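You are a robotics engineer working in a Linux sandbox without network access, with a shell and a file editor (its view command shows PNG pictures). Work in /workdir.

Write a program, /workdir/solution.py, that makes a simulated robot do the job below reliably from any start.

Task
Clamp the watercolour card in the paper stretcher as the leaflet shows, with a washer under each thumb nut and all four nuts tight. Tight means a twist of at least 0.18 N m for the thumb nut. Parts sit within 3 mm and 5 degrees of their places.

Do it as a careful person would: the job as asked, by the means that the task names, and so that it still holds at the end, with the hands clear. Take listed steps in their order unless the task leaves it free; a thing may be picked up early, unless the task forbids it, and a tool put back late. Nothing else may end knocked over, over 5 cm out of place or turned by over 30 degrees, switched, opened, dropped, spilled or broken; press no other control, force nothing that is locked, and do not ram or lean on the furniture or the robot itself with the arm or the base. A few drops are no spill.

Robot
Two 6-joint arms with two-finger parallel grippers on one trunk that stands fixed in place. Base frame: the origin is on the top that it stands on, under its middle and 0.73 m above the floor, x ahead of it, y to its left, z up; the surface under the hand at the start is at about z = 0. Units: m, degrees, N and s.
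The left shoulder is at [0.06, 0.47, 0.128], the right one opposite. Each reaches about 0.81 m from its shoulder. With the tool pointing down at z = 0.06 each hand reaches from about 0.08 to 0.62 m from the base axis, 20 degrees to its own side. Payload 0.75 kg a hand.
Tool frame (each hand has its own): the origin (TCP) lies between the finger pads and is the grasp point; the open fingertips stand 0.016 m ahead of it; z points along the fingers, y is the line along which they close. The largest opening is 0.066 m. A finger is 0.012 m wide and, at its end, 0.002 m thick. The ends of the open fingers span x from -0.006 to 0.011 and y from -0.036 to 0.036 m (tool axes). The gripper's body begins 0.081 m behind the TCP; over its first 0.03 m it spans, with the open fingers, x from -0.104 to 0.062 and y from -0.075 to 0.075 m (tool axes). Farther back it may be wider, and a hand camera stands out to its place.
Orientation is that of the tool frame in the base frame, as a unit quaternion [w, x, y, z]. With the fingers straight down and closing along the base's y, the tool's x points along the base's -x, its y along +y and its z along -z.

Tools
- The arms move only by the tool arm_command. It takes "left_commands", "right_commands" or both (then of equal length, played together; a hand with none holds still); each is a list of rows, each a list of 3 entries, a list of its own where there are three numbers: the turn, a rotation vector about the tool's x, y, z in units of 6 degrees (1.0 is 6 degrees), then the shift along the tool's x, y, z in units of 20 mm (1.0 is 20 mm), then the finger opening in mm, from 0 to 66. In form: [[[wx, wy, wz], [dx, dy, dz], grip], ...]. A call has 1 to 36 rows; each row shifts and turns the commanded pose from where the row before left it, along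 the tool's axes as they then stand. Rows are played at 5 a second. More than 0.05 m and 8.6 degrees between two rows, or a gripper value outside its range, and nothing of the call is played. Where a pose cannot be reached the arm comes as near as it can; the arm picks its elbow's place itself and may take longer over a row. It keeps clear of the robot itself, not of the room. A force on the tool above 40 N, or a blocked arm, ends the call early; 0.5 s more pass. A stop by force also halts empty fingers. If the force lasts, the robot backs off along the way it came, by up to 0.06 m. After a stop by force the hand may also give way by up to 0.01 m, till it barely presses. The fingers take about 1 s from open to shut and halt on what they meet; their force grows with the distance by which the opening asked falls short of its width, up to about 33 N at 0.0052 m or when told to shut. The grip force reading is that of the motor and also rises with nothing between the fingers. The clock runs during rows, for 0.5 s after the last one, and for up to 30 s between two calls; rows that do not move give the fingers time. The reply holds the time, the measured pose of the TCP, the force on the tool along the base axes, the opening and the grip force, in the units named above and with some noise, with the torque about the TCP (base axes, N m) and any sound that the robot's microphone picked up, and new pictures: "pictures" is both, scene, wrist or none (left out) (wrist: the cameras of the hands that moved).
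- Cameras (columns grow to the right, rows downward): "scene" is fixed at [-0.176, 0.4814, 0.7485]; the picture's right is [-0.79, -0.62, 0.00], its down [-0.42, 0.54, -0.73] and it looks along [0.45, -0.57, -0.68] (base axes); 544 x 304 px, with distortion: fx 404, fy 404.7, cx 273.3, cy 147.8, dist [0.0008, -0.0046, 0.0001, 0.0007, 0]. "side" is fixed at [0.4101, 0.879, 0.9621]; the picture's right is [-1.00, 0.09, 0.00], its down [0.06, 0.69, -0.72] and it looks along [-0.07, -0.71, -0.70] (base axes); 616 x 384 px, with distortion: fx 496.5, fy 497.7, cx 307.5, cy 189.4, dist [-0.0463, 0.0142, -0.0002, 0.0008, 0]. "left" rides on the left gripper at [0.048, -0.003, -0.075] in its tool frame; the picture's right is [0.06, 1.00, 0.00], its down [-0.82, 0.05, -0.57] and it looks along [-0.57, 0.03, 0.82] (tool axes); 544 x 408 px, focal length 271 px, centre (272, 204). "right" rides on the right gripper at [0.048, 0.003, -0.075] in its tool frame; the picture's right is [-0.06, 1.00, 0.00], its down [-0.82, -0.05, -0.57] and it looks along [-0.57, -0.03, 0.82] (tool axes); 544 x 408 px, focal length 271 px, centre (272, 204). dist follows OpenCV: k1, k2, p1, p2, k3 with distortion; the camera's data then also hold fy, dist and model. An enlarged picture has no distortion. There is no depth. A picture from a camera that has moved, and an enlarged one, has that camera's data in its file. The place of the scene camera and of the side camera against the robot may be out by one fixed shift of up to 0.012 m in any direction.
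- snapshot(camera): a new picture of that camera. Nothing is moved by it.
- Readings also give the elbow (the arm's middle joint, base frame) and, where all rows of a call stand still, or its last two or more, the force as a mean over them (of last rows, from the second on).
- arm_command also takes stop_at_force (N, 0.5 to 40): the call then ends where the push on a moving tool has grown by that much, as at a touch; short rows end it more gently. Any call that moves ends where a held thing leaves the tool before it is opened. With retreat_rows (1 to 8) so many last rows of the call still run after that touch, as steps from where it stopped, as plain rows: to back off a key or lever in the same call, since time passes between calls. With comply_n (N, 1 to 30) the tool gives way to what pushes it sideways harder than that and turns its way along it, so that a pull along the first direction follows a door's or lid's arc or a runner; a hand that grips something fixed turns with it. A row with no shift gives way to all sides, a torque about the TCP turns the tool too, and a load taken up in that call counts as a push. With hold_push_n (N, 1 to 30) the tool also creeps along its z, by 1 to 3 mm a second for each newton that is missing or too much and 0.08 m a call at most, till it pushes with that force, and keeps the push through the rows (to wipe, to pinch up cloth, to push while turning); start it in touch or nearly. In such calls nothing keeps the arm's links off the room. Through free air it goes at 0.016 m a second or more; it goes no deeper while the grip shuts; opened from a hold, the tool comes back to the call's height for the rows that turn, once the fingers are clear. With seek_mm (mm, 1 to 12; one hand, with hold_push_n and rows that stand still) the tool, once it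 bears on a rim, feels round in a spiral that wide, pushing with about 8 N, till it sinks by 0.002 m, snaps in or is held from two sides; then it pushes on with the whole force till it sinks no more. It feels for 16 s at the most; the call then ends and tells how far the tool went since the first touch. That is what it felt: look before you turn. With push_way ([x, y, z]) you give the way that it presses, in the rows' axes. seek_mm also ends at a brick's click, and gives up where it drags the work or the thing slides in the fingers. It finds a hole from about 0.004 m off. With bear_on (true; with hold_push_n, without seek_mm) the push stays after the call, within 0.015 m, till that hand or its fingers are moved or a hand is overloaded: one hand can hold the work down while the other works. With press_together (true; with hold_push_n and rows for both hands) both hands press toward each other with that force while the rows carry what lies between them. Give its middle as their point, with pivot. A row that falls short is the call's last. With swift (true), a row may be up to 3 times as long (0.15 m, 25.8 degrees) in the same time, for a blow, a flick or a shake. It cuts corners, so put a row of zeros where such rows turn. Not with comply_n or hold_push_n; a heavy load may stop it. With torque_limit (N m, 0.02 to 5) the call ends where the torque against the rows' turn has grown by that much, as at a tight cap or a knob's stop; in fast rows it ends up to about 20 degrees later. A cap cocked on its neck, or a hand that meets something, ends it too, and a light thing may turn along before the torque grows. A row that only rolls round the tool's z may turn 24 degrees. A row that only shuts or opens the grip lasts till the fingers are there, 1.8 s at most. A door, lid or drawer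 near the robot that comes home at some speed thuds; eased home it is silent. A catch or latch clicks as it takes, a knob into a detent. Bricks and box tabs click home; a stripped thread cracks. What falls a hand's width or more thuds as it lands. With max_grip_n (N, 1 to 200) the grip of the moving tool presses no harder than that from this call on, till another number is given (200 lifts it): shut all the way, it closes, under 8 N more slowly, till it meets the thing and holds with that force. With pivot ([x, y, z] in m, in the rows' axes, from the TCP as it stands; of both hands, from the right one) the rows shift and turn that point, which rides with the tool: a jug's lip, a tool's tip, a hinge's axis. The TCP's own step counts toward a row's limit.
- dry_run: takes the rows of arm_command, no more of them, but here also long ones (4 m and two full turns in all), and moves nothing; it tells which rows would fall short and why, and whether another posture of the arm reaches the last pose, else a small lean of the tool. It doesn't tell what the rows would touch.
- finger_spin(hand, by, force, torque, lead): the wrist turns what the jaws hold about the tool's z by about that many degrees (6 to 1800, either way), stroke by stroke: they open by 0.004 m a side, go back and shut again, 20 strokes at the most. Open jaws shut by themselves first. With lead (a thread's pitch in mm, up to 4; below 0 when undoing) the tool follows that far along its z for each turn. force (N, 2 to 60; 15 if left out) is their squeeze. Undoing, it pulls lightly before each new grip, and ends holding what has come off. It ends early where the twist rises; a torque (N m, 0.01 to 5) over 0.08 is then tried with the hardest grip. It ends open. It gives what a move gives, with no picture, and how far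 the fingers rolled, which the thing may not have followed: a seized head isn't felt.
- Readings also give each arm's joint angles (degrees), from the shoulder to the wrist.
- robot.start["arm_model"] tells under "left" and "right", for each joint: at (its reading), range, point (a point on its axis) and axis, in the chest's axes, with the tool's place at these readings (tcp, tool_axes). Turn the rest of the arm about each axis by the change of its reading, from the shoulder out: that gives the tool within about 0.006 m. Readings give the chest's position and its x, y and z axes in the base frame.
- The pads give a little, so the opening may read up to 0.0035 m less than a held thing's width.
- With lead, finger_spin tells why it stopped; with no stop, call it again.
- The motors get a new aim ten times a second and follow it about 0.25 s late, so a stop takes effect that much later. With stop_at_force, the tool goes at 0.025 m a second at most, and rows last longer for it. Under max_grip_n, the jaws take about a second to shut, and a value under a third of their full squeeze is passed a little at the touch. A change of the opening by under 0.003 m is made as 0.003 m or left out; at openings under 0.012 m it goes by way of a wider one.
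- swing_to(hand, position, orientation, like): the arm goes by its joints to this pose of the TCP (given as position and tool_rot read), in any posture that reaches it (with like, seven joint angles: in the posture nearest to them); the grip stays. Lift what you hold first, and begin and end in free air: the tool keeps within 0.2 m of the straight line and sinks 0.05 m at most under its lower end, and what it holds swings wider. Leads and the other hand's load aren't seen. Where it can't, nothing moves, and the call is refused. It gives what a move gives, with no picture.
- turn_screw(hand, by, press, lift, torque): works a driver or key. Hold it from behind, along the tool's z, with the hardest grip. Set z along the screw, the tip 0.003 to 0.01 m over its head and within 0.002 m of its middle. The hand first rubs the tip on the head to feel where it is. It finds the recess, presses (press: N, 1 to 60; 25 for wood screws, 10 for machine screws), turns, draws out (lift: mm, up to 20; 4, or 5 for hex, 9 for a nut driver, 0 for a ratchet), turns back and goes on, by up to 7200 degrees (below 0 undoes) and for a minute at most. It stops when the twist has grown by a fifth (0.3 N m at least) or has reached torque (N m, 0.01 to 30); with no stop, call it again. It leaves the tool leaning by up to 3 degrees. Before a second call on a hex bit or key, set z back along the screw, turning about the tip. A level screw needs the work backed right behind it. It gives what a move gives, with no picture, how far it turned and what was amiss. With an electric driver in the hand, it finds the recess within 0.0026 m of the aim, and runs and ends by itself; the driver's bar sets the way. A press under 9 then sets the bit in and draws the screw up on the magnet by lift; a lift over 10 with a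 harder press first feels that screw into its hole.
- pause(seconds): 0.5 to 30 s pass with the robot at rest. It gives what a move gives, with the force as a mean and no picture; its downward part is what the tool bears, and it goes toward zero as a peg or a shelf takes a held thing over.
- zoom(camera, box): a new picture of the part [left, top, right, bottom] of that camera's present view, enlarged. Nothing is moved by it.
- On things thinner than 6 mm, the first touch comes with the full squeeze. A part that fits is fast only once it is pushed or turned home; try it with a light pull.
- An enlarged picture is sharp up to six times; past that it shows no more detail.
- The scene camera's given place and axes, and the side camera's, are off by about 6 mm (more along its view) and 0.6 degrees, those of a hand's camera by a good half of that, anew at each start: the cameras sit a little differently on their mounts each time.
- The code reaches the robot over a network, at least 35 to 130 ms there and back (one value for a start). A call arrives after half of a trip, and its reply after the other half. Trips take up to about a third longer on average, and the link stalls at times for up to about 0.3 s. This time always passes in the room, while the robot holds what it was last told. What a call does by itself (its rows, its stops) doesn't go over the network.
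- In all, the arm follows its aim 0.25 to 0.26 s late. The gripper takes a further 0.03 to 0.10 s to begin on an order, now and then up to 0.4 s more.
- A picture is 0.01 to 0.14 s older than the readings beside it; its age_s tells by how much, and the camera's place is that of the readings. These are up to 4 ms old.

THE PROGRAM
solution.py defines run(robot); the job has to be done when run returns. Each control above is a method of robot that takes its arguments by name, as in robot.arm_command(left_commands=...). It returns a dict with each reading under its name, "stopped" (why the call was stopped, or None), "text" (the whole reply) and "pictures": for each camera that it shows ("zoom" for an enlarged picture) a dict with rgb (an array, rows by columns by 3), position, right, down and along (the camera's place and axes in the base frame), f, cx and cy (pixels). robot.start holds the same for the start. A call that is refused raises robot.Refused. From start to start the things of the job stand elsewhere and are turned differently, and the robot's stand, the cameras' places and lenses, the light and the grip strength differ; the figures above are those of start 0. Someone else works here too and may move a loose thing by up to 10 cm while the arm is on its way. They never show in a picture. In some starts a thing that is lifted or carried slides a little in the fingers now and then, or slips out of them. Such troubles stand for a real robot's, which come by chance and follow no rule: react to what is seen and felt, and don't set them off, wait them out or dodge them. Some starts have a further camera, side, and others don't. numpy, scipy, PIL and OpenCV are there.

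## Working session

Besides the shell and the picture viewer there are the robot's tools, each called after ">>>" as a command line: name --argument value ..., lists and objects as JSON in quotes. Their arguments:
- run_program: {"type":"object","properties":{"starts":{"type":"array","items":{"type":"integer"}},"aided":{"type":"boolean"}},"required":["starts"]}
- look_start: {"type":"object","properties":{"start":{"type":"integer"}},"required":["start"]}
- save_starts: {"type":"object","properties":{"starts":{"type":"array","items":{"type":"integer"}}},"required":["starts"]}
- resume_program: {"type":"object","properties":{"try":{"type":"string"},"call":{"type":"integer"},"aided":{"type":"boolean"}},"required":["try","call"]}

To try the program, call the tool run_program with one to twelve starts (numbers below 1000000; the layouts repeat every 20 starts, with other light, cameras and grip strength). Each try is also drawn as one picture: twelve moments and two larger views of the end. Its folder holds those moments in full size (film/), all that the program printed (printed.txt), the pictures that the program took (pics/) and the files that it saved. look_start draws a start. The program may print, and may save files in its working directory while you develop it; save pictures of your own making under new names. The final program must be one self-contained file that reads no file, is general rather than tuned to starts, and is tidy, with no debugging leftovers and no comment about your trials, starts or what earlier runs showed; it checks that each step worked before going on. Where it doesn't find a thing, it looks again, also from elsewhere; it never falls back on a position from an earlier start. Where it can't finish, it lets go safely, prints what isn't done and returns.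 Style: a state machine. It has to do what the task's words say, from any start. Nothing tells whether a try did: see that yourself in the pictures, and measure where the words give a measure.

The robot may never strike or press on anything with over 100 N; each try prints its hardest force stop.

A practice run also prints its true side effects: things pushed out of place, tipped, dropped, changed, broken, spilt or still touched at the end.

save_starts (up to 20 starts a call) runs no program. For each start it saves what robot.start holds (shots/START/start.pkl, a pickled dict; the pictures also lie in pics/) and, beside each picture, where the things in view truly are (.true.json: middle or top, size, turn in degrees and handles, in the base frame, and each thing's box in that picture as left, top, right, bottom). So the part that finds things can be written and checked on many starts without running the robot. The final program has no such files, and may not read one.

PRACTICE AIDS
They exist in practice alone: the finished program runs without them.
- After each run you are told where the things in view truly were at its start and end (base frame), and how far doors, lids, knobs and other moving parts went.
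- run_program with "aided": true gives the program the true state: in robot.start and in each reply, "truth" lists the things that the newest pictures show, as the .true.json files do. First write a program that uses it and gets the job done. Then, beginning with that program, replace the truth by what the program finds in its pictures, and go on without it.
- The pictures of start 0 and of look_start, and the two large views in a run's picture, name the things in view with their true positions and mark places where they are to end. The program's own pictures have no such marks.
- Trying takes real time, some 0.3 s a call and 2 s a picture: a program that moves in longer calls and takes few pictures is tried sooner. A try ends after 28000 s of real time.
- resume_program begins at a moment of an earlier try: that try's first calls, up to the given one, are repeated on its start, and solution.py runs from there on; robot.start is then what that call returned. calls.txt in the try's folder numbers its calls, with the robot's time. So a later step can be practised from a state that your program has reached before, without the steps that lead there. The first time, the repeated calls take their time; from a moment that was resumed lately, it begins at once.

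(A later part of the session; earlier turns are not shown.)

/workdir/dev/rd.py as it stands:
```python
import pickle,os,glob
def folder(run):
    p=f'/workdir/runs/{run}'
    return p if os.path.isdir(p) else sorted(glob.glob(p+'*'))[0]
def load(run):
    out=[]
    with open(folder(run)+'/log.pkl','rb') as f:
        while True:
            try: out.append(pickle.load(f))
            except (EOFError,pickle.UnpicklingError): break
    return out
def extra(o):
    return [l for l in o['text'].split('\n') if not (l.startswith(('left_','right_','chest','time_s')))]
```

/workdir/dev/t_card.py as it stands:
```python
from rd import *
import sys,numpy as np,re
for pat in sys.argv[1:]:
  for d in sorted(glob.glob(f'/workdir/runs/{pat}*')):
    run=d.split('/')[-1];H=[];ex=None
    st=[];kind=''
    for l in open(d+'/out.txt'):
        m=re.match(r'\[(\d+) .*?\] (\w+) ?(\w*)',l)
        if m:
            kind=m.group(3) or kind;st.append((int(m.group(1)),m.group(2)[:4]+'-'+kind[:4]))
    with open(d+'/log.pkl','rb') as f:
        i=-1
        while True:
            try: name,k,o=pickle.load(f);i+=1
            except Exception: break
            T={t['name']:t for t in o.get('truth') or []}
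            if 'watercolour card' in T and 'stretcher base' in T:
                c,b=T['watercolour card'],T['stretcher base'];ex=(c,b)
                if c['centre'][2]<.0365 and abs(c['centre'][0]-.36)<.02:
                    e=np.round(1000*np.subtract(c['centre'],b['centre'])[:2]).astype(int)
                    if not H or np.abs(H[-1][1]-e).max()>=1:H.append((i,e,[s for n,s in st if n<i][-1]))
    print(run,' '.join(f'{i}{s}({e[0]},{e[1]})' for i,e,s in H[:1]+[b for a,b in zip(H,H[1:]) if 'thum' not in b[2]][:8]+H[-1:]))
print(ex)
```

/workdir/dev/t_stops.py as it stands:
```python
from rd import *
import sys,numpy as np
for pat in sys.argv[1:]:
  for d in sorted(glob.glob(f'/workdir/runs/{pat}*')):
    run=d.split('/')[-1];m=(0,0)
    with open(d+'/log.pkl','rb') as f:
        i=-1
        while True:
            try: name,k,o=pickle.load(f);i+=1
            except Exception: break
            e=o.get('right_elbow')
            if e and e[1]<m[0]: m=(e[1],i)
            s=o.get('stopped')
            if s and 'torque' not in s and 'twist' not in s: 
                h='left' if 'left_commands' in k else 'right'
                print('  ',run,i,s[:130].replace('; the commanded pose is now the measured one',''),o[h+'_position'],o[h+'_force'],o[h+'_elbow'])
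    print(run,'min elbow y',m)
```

View /workdir/runs/027_start52/film.png

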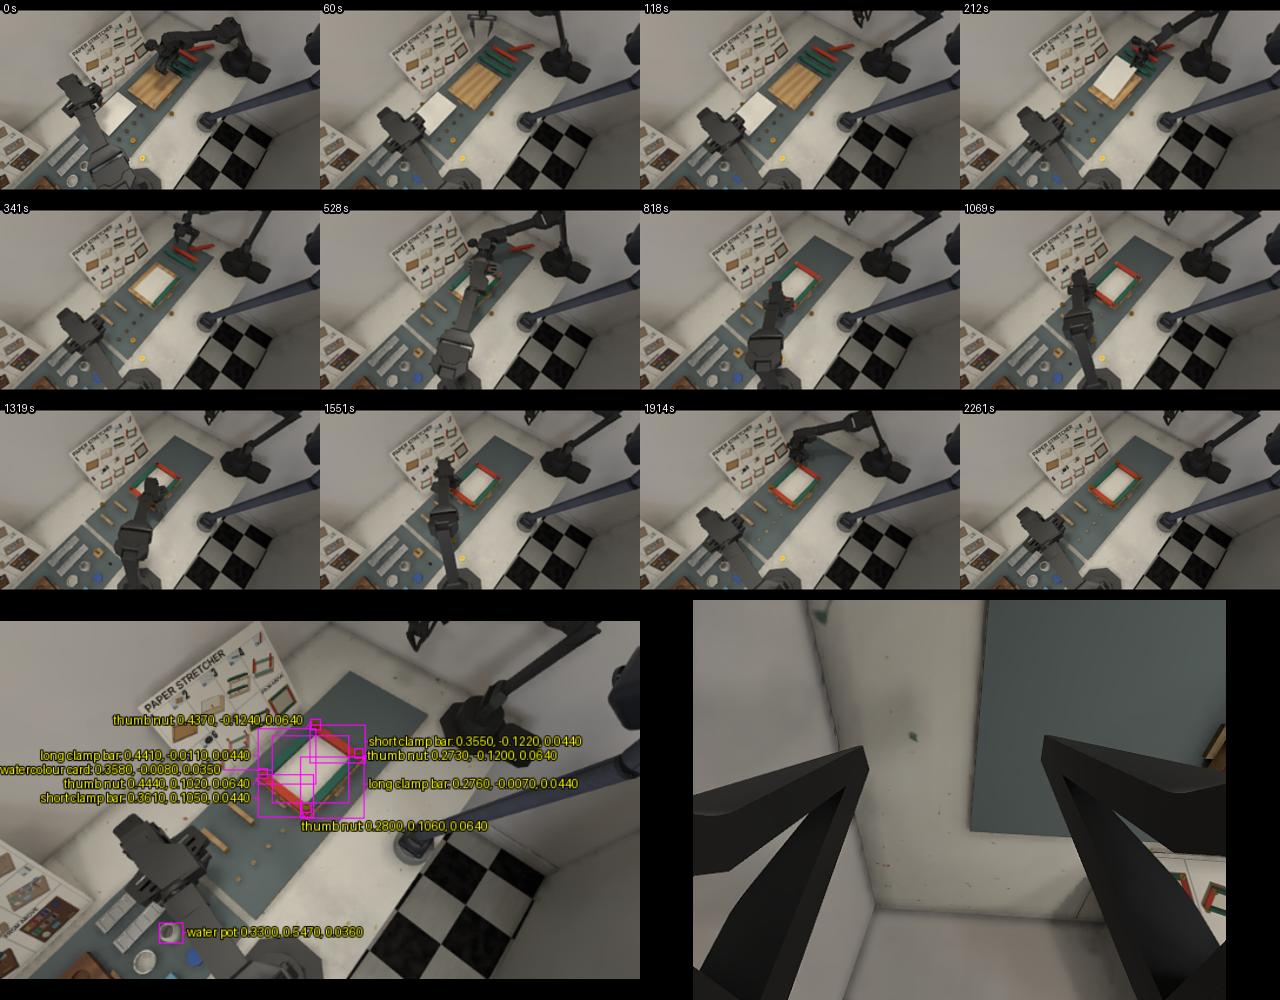

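```bash
cd /workdir/dev; python3 t_card.py 027 | head -8; grep -E "TROUBLE|SHOVE" ../runs/027_*/out.txt | cut -c9-150; python3 t_stops.py 027 | cut -c1-150; grep -h "pull" ../runs/027_*/out.txt | cut -c1-150
```

```text
027_start42 57SEAT-card(-1,2) 67NUDG-card(-1,3) 69NUDG-card(0,2) 77NUDG-card(0,3) 81NUDG-card(1,3) 83NUDG-card(0,2) 89NUDG-card(1,3) 93NUDG-card(1,2) 95NUDG-card(1,1) 951TIGH-thum(-1,-1)
027_start43 72SEAT-card(0,2) 81NUDG-card(1,3) 86NUDG-card(1,1) 91NUDG-card(1,2) 96NUDG-card(1,1) 97NUDG-card(0,0) 230SEAT-shor(0,-1) 881TIGH-thum(0,-1)
027_start47 65SEAT-card(0,1) 75NUDG-card(1,1) 915TIGH-thum(0,1)
027_start48 60SEAT-card(-2,-2) 70NUDG-card(-1,-1) 74NUDG-card(-2,-2) 75NUDG-card(-2,-3) 81NUDG-card(-2,-2) 82NUDG-card(2,2) 83NUDG-card(2,3) 86NUDG-card(2,2) 87NUDG-card(-1,-1) 844TIGH-thum(-1,-1)
027_start50 58SEAT-card(-2,-2) 68NUDG-card(-1,1) 69NUDG-card(0,2) 71NUDG-card(1,2) 73NUDG-card(0,-1) 876TIGH-thum(0,0)
027_start52 58SEAT-card(-1,1) 69NUDG-card(-1,2) 70NUDG-card(0,2) 72NUDG-card(0,1) 283SEAT-shor(-1,0) 360SEAT-shor(0,1) 505TAKE-wash(0,0) 1015TIGH-thum(0,1)
027_start54 58SEAT-card(-1,1) 71NUDG-card(-1,2) 72NUDG-card(0,2) 74NUDG-card(0,1) 81NUDG-card(0,2) 85NUDG-card(-1,-2) 90NUDG-card(-1,-1) 91NUDG-card(1,1) 95NUDG-card(1,2) 923TIGH-thum(0,1)
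027_start58 86SEAT-card(0,2) 98NUDG-card(-1,0) 212SEAT-shor(-1,-3) 704TIGH-thum(-1,-3)
027_start42/out.txt:TROUBLE the thumb nut has been moved
027_start42/out.txt:TROUBLE there is no room for the hand as it holds the thumb nut
027_start42/out.txt:TROUBLE the thumb nut cannot be put there as it is held
027_start42/out.txt:TROUBLE the right arm was stopped: stopped in row 5 (right hand): the held thing left the tool; the commanded pose is now 
027_start43/out.txt:TROUBLE a thumb nut is not where it was seen
027_start47/out.txt:TROUBLE there is no room for the hand as it holds the washer
027_start50/out.txt:TROUBLE the thumb nut has been moved
027_start50/out.txt:TROUBLE the thumb nut has been moved
027_start50/out.txt:TROUBLE there is no room for the hand as it holds the thumb nut
027_start52/out.txt:TROUBLE the left arm cannot reach that far
027_start54/out.txt:TROUBLE there is no room for the hand as it holds the washer
027_start58/out.txt:TROUBLE the card has been moved
027_start58/out.txt:TROUBLE the card has been moved
027_start58/out.txt:TROUBLE the card has been moved
027_start58/out.txt:TROUBLE the washer has been moved
027_start58/out.txt:TROUBLE the washer has been moved
027_start58/out.txt:TROUBLE the washer has been moved
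027_start58/out.txt:TROUBLE the washer has been moved
027_start58/out.txt:TROUBLE there is no room for the hand as it holds the thumb nut
   027_start42 703 stopped in row 3 (left hand): the force on the tool changed by as much as was asked; the commanded pose now lies on the row's line 
   027_start42 755 stopped in row 5 (right hand): the held thing left the tool [0.2305, 0.0286, 0.0542] [2.4, 6.7, 1.0] [0.1471, -0.2409, 0.3119]
027_start42 min elbow y (-0.506, 772)
027_start43 min elbow y (-0.5369, 35)
027_start47 min elbow y (-0.5261, 36)
027_start48 min elbow y (-0.507, 182)
   027_start50 747 stopped in row 3 (left hand): the force on the tool changed by as much as was asked; the commanded pose now lies on the row's line 
027_start50 min elbow y (-0.514, 136)
   027_start52 408 stopped in row 4 (left hand): the force on the tool changed by as much as was asked; the commanded pose now lies on the row's line 
027_start52 min elbow y (-0.501, 289)
   027_start54 460 stopped in row 5 (left hand): the force on the tool changed by as much as was asked; the commanded pose now lies on the row's line 
027_start54 min elbow y (-0.5009, 61)
027_start58 min elbow y (-0.532, 36)
   pull [0.   0.2  0.22 0.3  0.26 0.43] friction 0.07 [-0.7  -0.09 -0.11] gap 23.6     TRUE err [-1.1 -2.9 11.7]  tilt 180/0 [0.277, 0.057, 0.064] #55
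   pull [0.   0.17 0.2  0.26 0.32 0.33] friction 0.08 [-0.4  -0.89  0.27] gap 23.2     TRUE err [ 1. -1. 13.]  tilt 177/0 [0.44, 0.057, 0.064] #688
   pull [0.   0.1  0.19 0.26 0.24 0.3  0.35] friction 0.06 [ 1.41 -0.68  0.02] gap 23.2     TRUE err [ 2.4  2.8 12.2]  tilt 180/0 [0.276, -0.172, 0.06
   pull [0.   0.15 0.23 0.29 0.27 0.32] friction 0.06 [ 1.   -1.12 -0.23] gap 23.2     TRUE err [ 5.1 -0.7 12. ]  tilt 180/0 [0.439, -0.173, 0.064] #9
   pull [ 0.    0.13  0.21  0.24  0.26  0.17  0.2   0.17  0.13  0.1   0.03 -0.05 -0.03 -0.09  0.14  0.22] friction 0.08 [-3.78 -1.12  0.06] gap 23.5  
   pull [ 0.    0.15  0.2   0.21  0.23  0.24  0.21  0.21  0.1   0.11  0.11  0.03  0.   -0.03 -0.06  0.17  0.24  0.26  0.22] friction 0.08 [-3.49 -1.22
   pull [ 0.    0.17  0.19  0.23  0.25  0.24  0.17  0.19  0.14  0.1   0.1   0.06 -0.02 -0.02 -0.11  0.07  0.3 ] friction 0.05 [ 2.47 -2.49  0.3 ] gap 
   pull [0.   0.12 0.22 0.26 0.18 0.21 0.21 0.2 ] friction 0.08 [ 3.77 -2.18  0.23] gap 24.9     TRUE err [ 8.1  0.4 12. ]  tilt 179/0 [0.439, -0.173,
   pull [ 0.    0.13  0.03  0.02  0.02 -0.03 -0.01  0.22  0.21  0.22  0.2   0.17  0.12  0.11  0.07 -0.02 -0.04] friction 0.08 [ 1.99 -2.89  0.2 ] gap 
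   pull [ 0.   -0.2   0.1   0.28  0.26  0.29] friction 0.08 [-1.49 -1.31  0.17] gap 24.2     TRUE err [ 0.6 -0.3 11.9]  tilt 179/0 [0.439, -0.173, 0.0
   pull [0.   0.15 0.22 0.26 0.3  0.35] friction 0.08 [-0.92 -0.69 -0.02] gap 23.6     TRUE err [ 2.2 -3.3 13.1]  tilt 180/0 [0.277, 0.057, 0.064] #49
   pull [0.   0.17 0.17 0.26 0.3  0.36] friction 0.07 [ 1.5  -0.61 -0.02] gap 23.2     TRUE err [ 3.   5.2 11.4]  tilt 179/0 [0.276, -0.172, 0.064] #6
   pull [0.   0.17 0.21 0.27 0.32 0.34] friction 0.06 [-0.12 -0.77  0.23] gap 23.6     TRUE err [ 1.8 -2.1 14.5]  tilt 176/0 [0.438, 0.058, 0.064] #78
   pull [0.   0.08 0.13 0.17 0.22 0.23 0.32 0.39] friction 0.05 [ 0.1  -0.51 -0.22] gap 23.2     TRUE err [ 1.8  0.9 10. ]  tilt 179/0 [0.439, -0.173,
   pull [0.   0.21 0.2  0.27 0.32 0.36] friction 0.07 [-1.1 -0.2  0.2] gap 23.3     TRUE err [-0.8 -3.4 11. ]  tilt 180/0 [0.279, 0.057, 0.064] #509
   pull [0.   0.18 0.23 0.27 0.28 0.36 0.43] friction 0.06 [-0.35  0.52 -0.4 ] gap 23.5     TRUE err [-1.9  1.  13.2]  tilt 174/0 [0.441, 0.057, 0.064
   pull [0.   0.21 0.21 0.24 0.18 0.15 0.1  0.04 0.   0.19 0.29 0.31] friction 0.08 [ 1.89 -0.22 -0.01] gap 23.1     TRUE err [ 2.7  1.5 13. ]  tilt 1
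   pull [0.   0.25 0.29 0.35] friction 0.08 [ 0.1 -0.5  0.1] gap 23.3     TRUE err [ 2.6  1.8 12. ]  tilt 180/0 [0.439, -0.173, 0.064] #899
   pull [ 0.    0.18  0.2   0.25  0.29  0.21  0.18  0.16  0.12  0.02 -0.1   0.    0.17  0.31] friction 0.08 [-1.4   0.33 -0.05] gap 23.2     TRUE err 
   pull [0.   0.2  0.27 0.3  0.41] friction 0.07 [-0.91 -0.39  0.05] gap 23.5     TRUE err [ 0.5 -3.  14.3]  tilt 177/0 [0.441, 0.057, 0.064] #583
   pull [0.   0.19 0.25 0.29 0.23 0.31] friction 0.08 [ 0.59 -0.3  -0.4 ] gap 23.2     TRUE err [ 1.3  1.2 12.6]  tilt 180/0 [0.276, -0.169, 0.064] #7
   pull [0.   0.13 0.15 0.31 0.31] friction 0.07 [ 0.8  -0.61 -0.  ] gap 23.2     TRUE err [ 3.2  1.9 10.8]  tilt 180/0 [0.438, -0.174, 0.064] #887
   pull [0.   0.14 0.16 0.19 0.3  0.32] friction 0.09 [-0.59 -0.1   0.11] gap 23.1     TRUE err [ 0.1 -1.2 11.4]  tilt 179/0 [0.278, 0.107, 0.064] #66
   pull [0.   0.15 0.25 0.27 0.33 0.41] friction 0.09 [-0.8  -1.1   0.19] gap 23.4     TRUE err [ 3.3 -0.7 12.1]  tilt 180/0 [0.441, 0.106, 0.064] #77
   pull [0.   0.13 0.15 0.2  0.25 0.28 0.33 0.38] friction 0.08 [ 0.69 -1.2  -0.09] gap 23.4     TRUE err [ 3.6  0.  10.4]  tilt 180/0 [0.437, -0.124,
   pull [0.   0.16 0.22 0.25 0.3  0.38] friction 0.08 [ 1.02 -0.48 -0.15] gap 23.3     TRUE err [ 3.9  2.1 12.7]  tilt 180/0 [0.273, -0.12, 0.064] #10
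   pull [0.   0.18 0.25 0.21 0.26 0.32 0.38] friction 0.07 [-0.6   0.01  0.08] gap 23.1     TRUE err [ 1.2 -2.3 11.7]  tilt 180/0 [0.277, 0.057, 0.064
   pull [0.   0.16 0.2  0.21 0.27 0.38 0.37] friction 0.06 [-0.8  -0.59 -0.12] gap 23.1     TRUE err [ 0.5 -1.5 11.7]  tilt 176/0 [0.44, 0.057, 0.064]
   pull [0.   0.15 0.2  0.21 0.32 0.32] friction 0.08 [ 0.8  -0.69  0.02] gap 23.7     TRUE err [ 3.4  3.  12. ]  tilt 180/0 [0.276, -0.171, 0.064] #8
   pull [0.   0.17 0.18 0.24 0.27 0.34 0.51] friction 0.08 [ 1.3  -0.48 -0.06] gap 23.4     TRUE err [ 3.4  3.2 12. ]  tilt 180/0 [0.439, -0.173, 0.06
   pull [0.   0.21 0.25 0.26 0.35 0.35] friction 0.05 [-1.09 -0.62  0.04] gap 23.3     TRUE err [ 2.  -3.1 11.7]  tilt 180/0 [0.28, 0.057, 0.064] #484
   pull [0.   0.17 0.17 0.24 0.26 0.33 0.34] friction 0.08 [-1.09 -0.62 -0.24] gap 23.7     TRUE err [ 1.6 -3.3 10.9]  tilt 176/0 [0.441, 0.057, 0.064
   pull [0.   0.16 0.21 0.26 0.27 0.34 0.33] friction 0.10 [ 0.53 -0.37 -0.06] gap 23.7     TRUE err [ 1.1  2.7 11.2]  tilt 180/0 [0.277, -0.172, 0.06
   pull [0.   0.15 0.18 0.24 0.3  0.34] friction 0.08 [ 0.31 -0.49  0.01] gap 23.3     TRUE err [ 2.1  1.8 11.9]  tilt 180/0 [0.439, -0.173, 0.064] #8
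```

```bash
cd /workdir && wc -l dev/src/*
```

```text
    66 dev/src/00_head.py
   100 dev/src/10_geometry.py
   201 dev/src/20_shapes.py
   251 dev/src/30_vision.py
   132 dev/src/40_kinematics.py
   231 dev/src/50_arm.py
    39 dev/src/55_room.py
   111 dev/src/58_parts.py
   134 dev/src/60_finding.py
   224 dev/src/70_cell.py
   205 dev/src/72_eyes.py
   184 dev/src/75_plan.py
   218 dev/src/80_hands.py
   128 dev/src/82_card.py
   100 dev/src/85_nuts.py
   194 dev/src/90_job.py
  2518 total
```

```bash
cd /workdir && cat dev/src/00_head.py dev/src/10_geometry.py dev/src/20_shapes.py
```

```text
"""Clamp the watercolour card in the paper stretcher."""

from contextlib import suppress
from functools import lru_cache
from itertools import product

import cv2
import numpy as np
from scipy.spatial.transform import Rotation

# Sizes of the kit (m).
SKIN = 0.0003
BOARD_TOP = 0.012
BOARD_HALF = (0.16, 0.41)
WALL = 0.58
BASE_HALF = (0.100, 0.130)
BASE_TOP = 0.036
BASE_THICK = 0.018
RECESS_HALF = (0.077, 0.108)
STUD_RADIUS = 0.003
STUD_HEIGHT = 0.033
LONG_SPAN = 0.226
SHORT_SPAN = 0.164
STUDS = np.array([[x * SHORT_SPAN / 2, y * LONG_SPAN / 2, 0.0] for x in (-1, 1) for y in (-1, 1)])
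BAR_WIDTH = 0.026
BAR_THICK = 0.016
BAR_HOLE = 0.0035
BEVEL = 0.00012
LAP_PLAY = 0.0005
CARD_HALF = (0.074, 0.105)
CARD_THICK = 0.002
WASHER_RADIUS = 0.010
WASHER_HOLE = 0.0035
WASHER_THICK = 0.004
NUT_RADIUS = 0.01277
NUT_BOSS = 0.0076
NUT_HOLE = 0.0031
NUT_HEIGHT = 0.016
NUT_HEAD = 0.011
THREAD_LENGTH = 0.006
SEATED = 0.003

# Colours of the kit in white light: logarithms of red and of blue over green.
WOOD_TINT = (0.185, -0.285)
BOARD_TINT = (-0.12, 0.06)
WASHER_TINT = (-0.025, 0.05)

# The robot.
GAMMA = 1.35
WAIST_INWARD = 75.5
WAIST_OUTWARD = 60.0
WIDE_OPEN = 0.066
FULL_SQUEEZE = 200
TIP = 0.016
TIP_SEEN = 0.0172
TIP_WIDTH = 0.010
TIP_MIDDLE = 0.003
FINGER_ROOM = 0.012
ELBOW_ROOM = 0.095
TOUCH = 16
HOVER = 0.03
LENS = (0.048, 0.0, -0.075)
HAND_BOXES = (((0.002, 0, -0.002), (0.017, 0.035, 0.018)), ((0, 0, -0.05), (0.033, 0.06, 0.03)),
              ((-0.02, 0, -0.135), (0.088, 0.08, 0.06)))


# ---------------------------------------------------------------- geometry

AHEAD, LEFT, UP = np.eye(3)
DOWNWARD = np.diag([-1.0, 1.0, -1.0])


def unit(v):
    v = np.asarray(v, float)
    return v / max(np.linalg.norm(v), 1e-12)


def turn(vector):
    """Rotation matrix of a rotation vector in radians."""
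    return cv2.Rodrigues(np.asarray(vector, float))[0]


def about(axis, degrees):
    return turn(unit(axis) * np.radians(degrees))


def rotvec(matrix):
    sine = np.array([matrix[2, 1] - matrix[1, 2], matrix[0, 2] - matrix[2, 0], matrix[1, 0] - matrix[0, 1]]) / 2
    cosine = (np.trace(matrix) - 1) / 2
    if cosine < -0.9:
        return Rotation.from_matrix(matrix).as_rotvec()
    return unit(sine) * np.arctan2(np.linalg.norm(sine), cosine)


def angle_between(a, b):
    return np.degrees(np.arccos(np.clip(unit(a) @ unit(b), -1, 1)))


def swing(a, b):
    """The least rotation that takes direction a to direction b."""
    axis = np.cross(a, b)
    if np.linalg.norm(axis) < 1e-9:
        axis = np.cross(a, [0.3, 0.5, 0.8])
    return about(axis, angle_between(a, b))


def leaning(yaw, pitch=0.0, roll=0.0):
    """Axes of a tool that points down, turned by yaw, then tipped toward its camera and to its side."""
    return about(UP, yaw) @ DOWNWARD @ about(LEFT, pitch) @ about(AHEAD, roll)


def pose(position=(0, 0, 0), axes=None):
    matrix = np.eye(4)
    matrix[:3, 3] = position
    if axes is not None:
        matrix[:3, :3] = axes
    return matrix


def inverse(matrix):
    return pose(-matrix[:3, :3].T @ matrix[:3, 3], matrix[:3, :3].T)


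def apply(matrix, points):
    return np.asarray(points, float) @ matrix[:3, :3].T + matrix[:3, 3]


def moved(matrix, step):
    """The pose turned about its own origin by step[:3] and shifted by step[3:] (outer axes)."""
    return pose(matrix[:3, 3] + step[3:], turn(step[:3]) @ matrix[:3, :3])


def shifted(matrix, shift):
    return pose(matrix[:3, 3] + shift, matrix[:3, :3])


def difference(a, b):
    """The step for which moved(b, step) is a."""
    return np.r_[rotvec(a[:3, :3] @ b[:3, :3].T), a[:3, 3] - b[:3, 3]]


def between(start, end, stride, degrees):
    """Poses on the straight way from start (left out) to end, at most a stride and an angle apart."""
    step = difference(end, start)
    count = max(np.linalg.norm(step[3:]) / stride, np.degrees(np.linalg.norm(step[:3])) / degrees)
    return [moved(start, step * share) for share in np.linspace(0, 1, int(count) + 2)[1:]]


def heading(vector):
    return np.degrees(np.arctan2(vector[1], vector[0]))


def levelled(matrix):
    """The pose without its tilt."""
    return pose(matrix[:3, 3], about(UP, heading(matrix[:3, 0])))


def spread(degrees, metres, origin=None, pivot=None):
    """Covariance of a pose at origin that may turn about pivot and may shift."""
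    sigma = np.r_[np.radians(np.broadcast_to(degrees, 3)), np.broadcast_to(metres, 3)]
    carry = np.eye(6)
    if pivot is not None:
        carry[3:, :3] = np.cross(np.eye(3), np.asarray(origin) - pivot).T
    return carry @ np.diag(sigma ** 2) @ carry.T


# ---------------------------------------------------------------- shapes of the parts

class Shape:
    """A rigid thing as points on its edges, and as boxes and upright cylinders that hide things.

    Each point carries the normals of the two faces that meet there. The colour fills so much of the silhouette.
    """

    def __init__(self, colour, filled=1.0):
        self.colour, self.filled = colour, filled
        self.points = np.zeros((0, 3))
        self.first = np.zeros((0, 3))
        self.second = np.zeros((0, 3))
        self.weights = np.zeros(0)
        self.boxes = []
        self.cylinders = []

    def add(self, points, first, second, weight):
        count = len(points)
        self.points = np.r_[self.points, points]
        self.first = np.r_[self.first, np.broadcast_to(first, (count, 3))]
        self.second = np.r_[self.second, np.broadcast_to(second, (count, 3))]
        self.weights = np.r_[self.weights, [weight] * count]

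    def line(self, start, end, first, second, pitch, weight=1.0):
        start, end = np.array(start, float), np.array(end, float)
        count = max(1, round(np.linalg.norm(end - start) / pitch))
        share = (np.arange(count)[:, None] + 0.5) / count
        self.add(start + share * (end - start), first, second, weight)

    def ring(self, centre, radius, facing, count, hole=False, weight=1.0):
        angles = 2 * np.pi * (np.arange(count) + 0.5) / count
        outward = np.c_[np.cos(angles), np.sin(angles), np.zeros(count)]
        self.add(centre + radius * outward, facing * UP, -outward if hole else outward, weight)

    def prism(self, outline, half_width, pitch, foot=1.0):
        """The edges of an anticlockwise outline in (x, z), drawn out along y."""
        corners = [np.array([x, 0.0, z]) for x, z in outline]
        side = np.array([0.0, 1.0, 0.0])
        for before, here, after in zip(corners[-1:] + corners, corners, corners[1:] + corners[:1]):
            last, face = np.cross(unit(here - before), -side), np.cross(unit(after - here), -side)
            for sign in (-1, 1):
                offset = sign * half_width * side
                self.line(here + offset, after + offset, face, sign * side, pitch,
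                          foot if face[2] < -0.5 else 1.0)
            if last @ (after - here) < 0:
                self.line(here - half_width * side, here + half_width * side, last, face,
                          min(pitch, half_width / 4), foot if min(last[2], face[2]) < -0.5 else 1.0)

    def box(self, centre, half):
        self.boxes.append((np.array(centre, float), np.array(half, float)))

    def hides(self, eye, points):
        """Which points lie behind the solid as seen from the eye (all in the shape's frame)."""
        way = points - eye
        way = np.where(np.abs(way) < 1e-9, 1e-9, way)
        hidden = np.zeros(len(points), bool)
        for centre, half in self.boxes:
            low, high = (centre - half + SKIN - eye) / way, (centre + half - SKIN - eye) / way
            enter, leave = np.minimum(low, high).max(1), np.maximum(low, high).min(1)
            hidden |= (enter < leave) & (enter < 1) & (leave > 0)
        for x, y, radius, bottom, top, _ in self.cylinders:
            start = eye[:2] - (x, y)
            square = (way[:, :2] ** 2).sum(1)
            middle = -(way[:, :2] @ start) / square
            room = middle ** 2 - (start @ start - (radius - SKIN) ** 2) / square
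            half = np.sqrt(np.maximum(room, 0))
            low, high = (bottom + SKIN - eye[2]) / way[:, 2], (top - SKIN - eye[2]) / way[:, 2]
            enter = np.maximum(middle - half, np.minimum(low, high))
            leave = np.minimum(middle + half, np.maximum(low, high))
            hidden |= (room > 0) & (enter < leave) & (enter < 1) & (leave > 0)
        return hidden

    def edges(self, eye):
        """The edge points that the eye sees: place, direction, way into the face, and kind."""
        sight = eye - self.points
        sight /= np.linalg.norm(sight, axis=1)[:, None]
        one, two = (self.first * sight).sum(1), (self.second * sight).sum(1)
        inward = -np.where((one > two)[:, None], self.second, self.first)
        crease = np.minimum(one, two) > 0.03
        keep = np.maximum(one, two) > 0.1
        found = [self.points, np.cross(self.first, self.second), inward, crease, self.weights]
        found = [part[keep] for part in found]
        for x, y, radius, bottom, top, outlined in self.cylinders:
            flat = np.r_[eye[:2] - (x, y), 0.0]
            if not outlined or np.linalg.norm(flat) < 1.5 * radius:
                continue
            count = max(2, round((top - bottom) / 0.002))
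            heights = bottom + (top - bottom) * (np.arange(count) + 0.5) / count
            for sign in (-1, 1):
                out = turn(sign * UP * np.arccos(radius / np.linalg.norm(flat))) @ unit(flat)
                extra = [np.array([x, y, 0.0]) + radius * out + heights[:, None] * UP,
                         np.tile(UP, (count, 1)), np.tile(-out, (count, 1)),
                         np.zeros(count, bool), np.ones(count)]
                found = [np.concatenate(pair) for pair in zip(found, extra)]
        found[3] = found[3] | self.hides(eye, 2 * (found[0] - 0.001 * found[2]) - eye)
        seen = ~self.hides(eye, found[0])
        return [part[seen] for part in found]


def slab_shape(half, top, bottom, colour, pitch, foot=0.3):
    shape = Shape(colour)
    shape.prism([(-half[0], bottom), (half[0], bottom), (half[0], top), (-half[0], top)], half[1], pitch, foot)
    shape.box([0, 0, (top + bottom) / 2], [half[0], half[1], (top - bottom) / 2])
    return shape


def base_shape():
    """Origin in the middle of the top face, the long side along y."""
    shape = slab_shape(BASE_HALF, 0.0, -BASE_THICK, "wood", 0.005)
    shape.boxes = []
    shape.box([0, 0, -BASE_THICK / 2 - CARD_THICK], [*BASE_HALF, BASE_THICK / 2 - CARD_THICK])
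    for x, y, _ in STUDS:
        shape.cylinders.append((x, y, STUD_RADIUS, 0.0, STUD_HEIGHT, False))
    return shape


def bar_shape(span, colour, tabs):
    """Origin in the middle, the holes along x; tabs is +1 with the end tabs flush on top, else -1."""
    end, step, half = span / 2 + BAR_WIDTH / 2, span / 2 - BAR_WIDTH / 2 - LAP_PLAY, BAR_THICK / 2
    outline = [(-end, -half), (end, -half), (end, 0), (step, 0), (step, half),
               (-step, half), (-step, 0), (-end, 0)]
    if tabs > 0:
        outline = [(-x, -z) for x, z in outline]
    shape = Shape(colour)
    shape.prism(outline, BAR_WIDTH / 2 - BEVEL, 0.005, 0.4)
    shape.box([0, 0, 0], [step, BAR_WIDTH / 2, half])
    shape.box([0, 0, tabs * half / 2], [end, BAR_WIDTH / 2, half / 2])
    for x in (-span / 2, span / 2):
        for facing in (-1, 1):
            centre = np.array([x, 0, (tabs + facing) * half / 2])
            shape.ring(centre, BAR_HOLE, facing, 14, hole=True)
    return shape


def nut_shape():
    """Origin in the middle of its height, the boss downward."""
    shape = Shape("brass")
    top, neck = NUT_HEIGHT / 2, NUT_HEIGHT / 2 - NUT_HEAD
    shape.ring(top * UP, NUT_RADIUS, 1, 48)
    shape.ring(neck * UP, NUT_RADIUS, -1, 48, weight=0.7)
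    shape.ring(-top * UP, NUT_BOSS, -1, 28, weight=0.7)
    shape.ring(top * UP, NUT_HOLE, 1, 20, hole=True)
    shape.ring(-top * UP, NUT_HOLE, -1, 20, hole=True)
    shape.cylinders = [(0, 0, NUT_RADIUS, neck, top, True), (0, 0, NUT_BOSS, -top, neck, True)]
    return shape


def washer_shape():
    shape = Shape("grey", 0.8)
    half = WASHER_THICK / 2
    for facing in (-1, 1):
        shape.ring(facing * half * UP, WASHER_RADIUS, facing, 48)
        shape.ring(facing * half * UP, WASHER_HOLE, facing, 20, hole=True, weight=0.5)
    shape.cylinders = [(0, 0, WASHER_RADIUS, -half, half, True)]
    return shape


def finger_edges(gap, side):
    """In the tool's frame: the two corners of a fingertip, and the ways its outline runs back from them."""
    near, far = np.array([0.0083, side * gap / 2, TIP_SEEN]), np.array([-0.0017, side * gap / 2, TIP_SEEN])
    return near, far, np.array([0.2, side * 0.44, -1.0]), np.array([-0.36, side * 0.1, -1.0])


def fingers_shape(gap):
    shape = Shape("black")
    for side in (-1, 1):
        near, far, back, inner = finger_edges(gap, side)
        corner = near + side * 0.00146 * LEFT
        pad = unit([0, -side, -0.1])
        shape.line(near, far, pad, UP, 0.0005)
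        shape.line(corner, corner + 0.02 * back, unit([1, 0, 0.2]), unit([0, side, 0.44]), 0.001)
        shape.line(far, far + 0.045 * inner, pad, unit([-1, 0, 0.36]), 0.002)
    return shape


def hand_shape():
    """Fingertips, fingers and body of a nearly shut hand, as far as they hide things."""
    shape = Shape("black")
    for centre, half in HAND_BOXES:
        shape.box(centre, half)
    return shape


@lru_cache(64)
def hand_cloud(gap):
    """Points all over the gripper in the tool's frame, and how much room each stands for."""
    points, pads = [], []
    for depth in (0, 0.002, 0.005, 0.009, 0.014, 0.02, 0.028, 0.038, 0.05, 0.065, 0.08):
        for x in np.linspace(-0.002 - 0.36 * depth, 0.0085 + 0.3 * depth, 4):
            for y in (0.1 * depth, 0.002 + 0.44 * depth):
                points += [(x, side * (gap / 2 + y), TIP - depth) for side in (-1, 1)]
                pads += [0.06 * depth] * 2
    for z in (-0.081, -0.111):
        for x in np.linspace(-0.104, 0.062, 10):
            for y in np.linspace(-0.075, 0.075, 9):
                points.append((x, y, z))
                pads.append(0.007)
    return np.array(points), np.array(pads)
```

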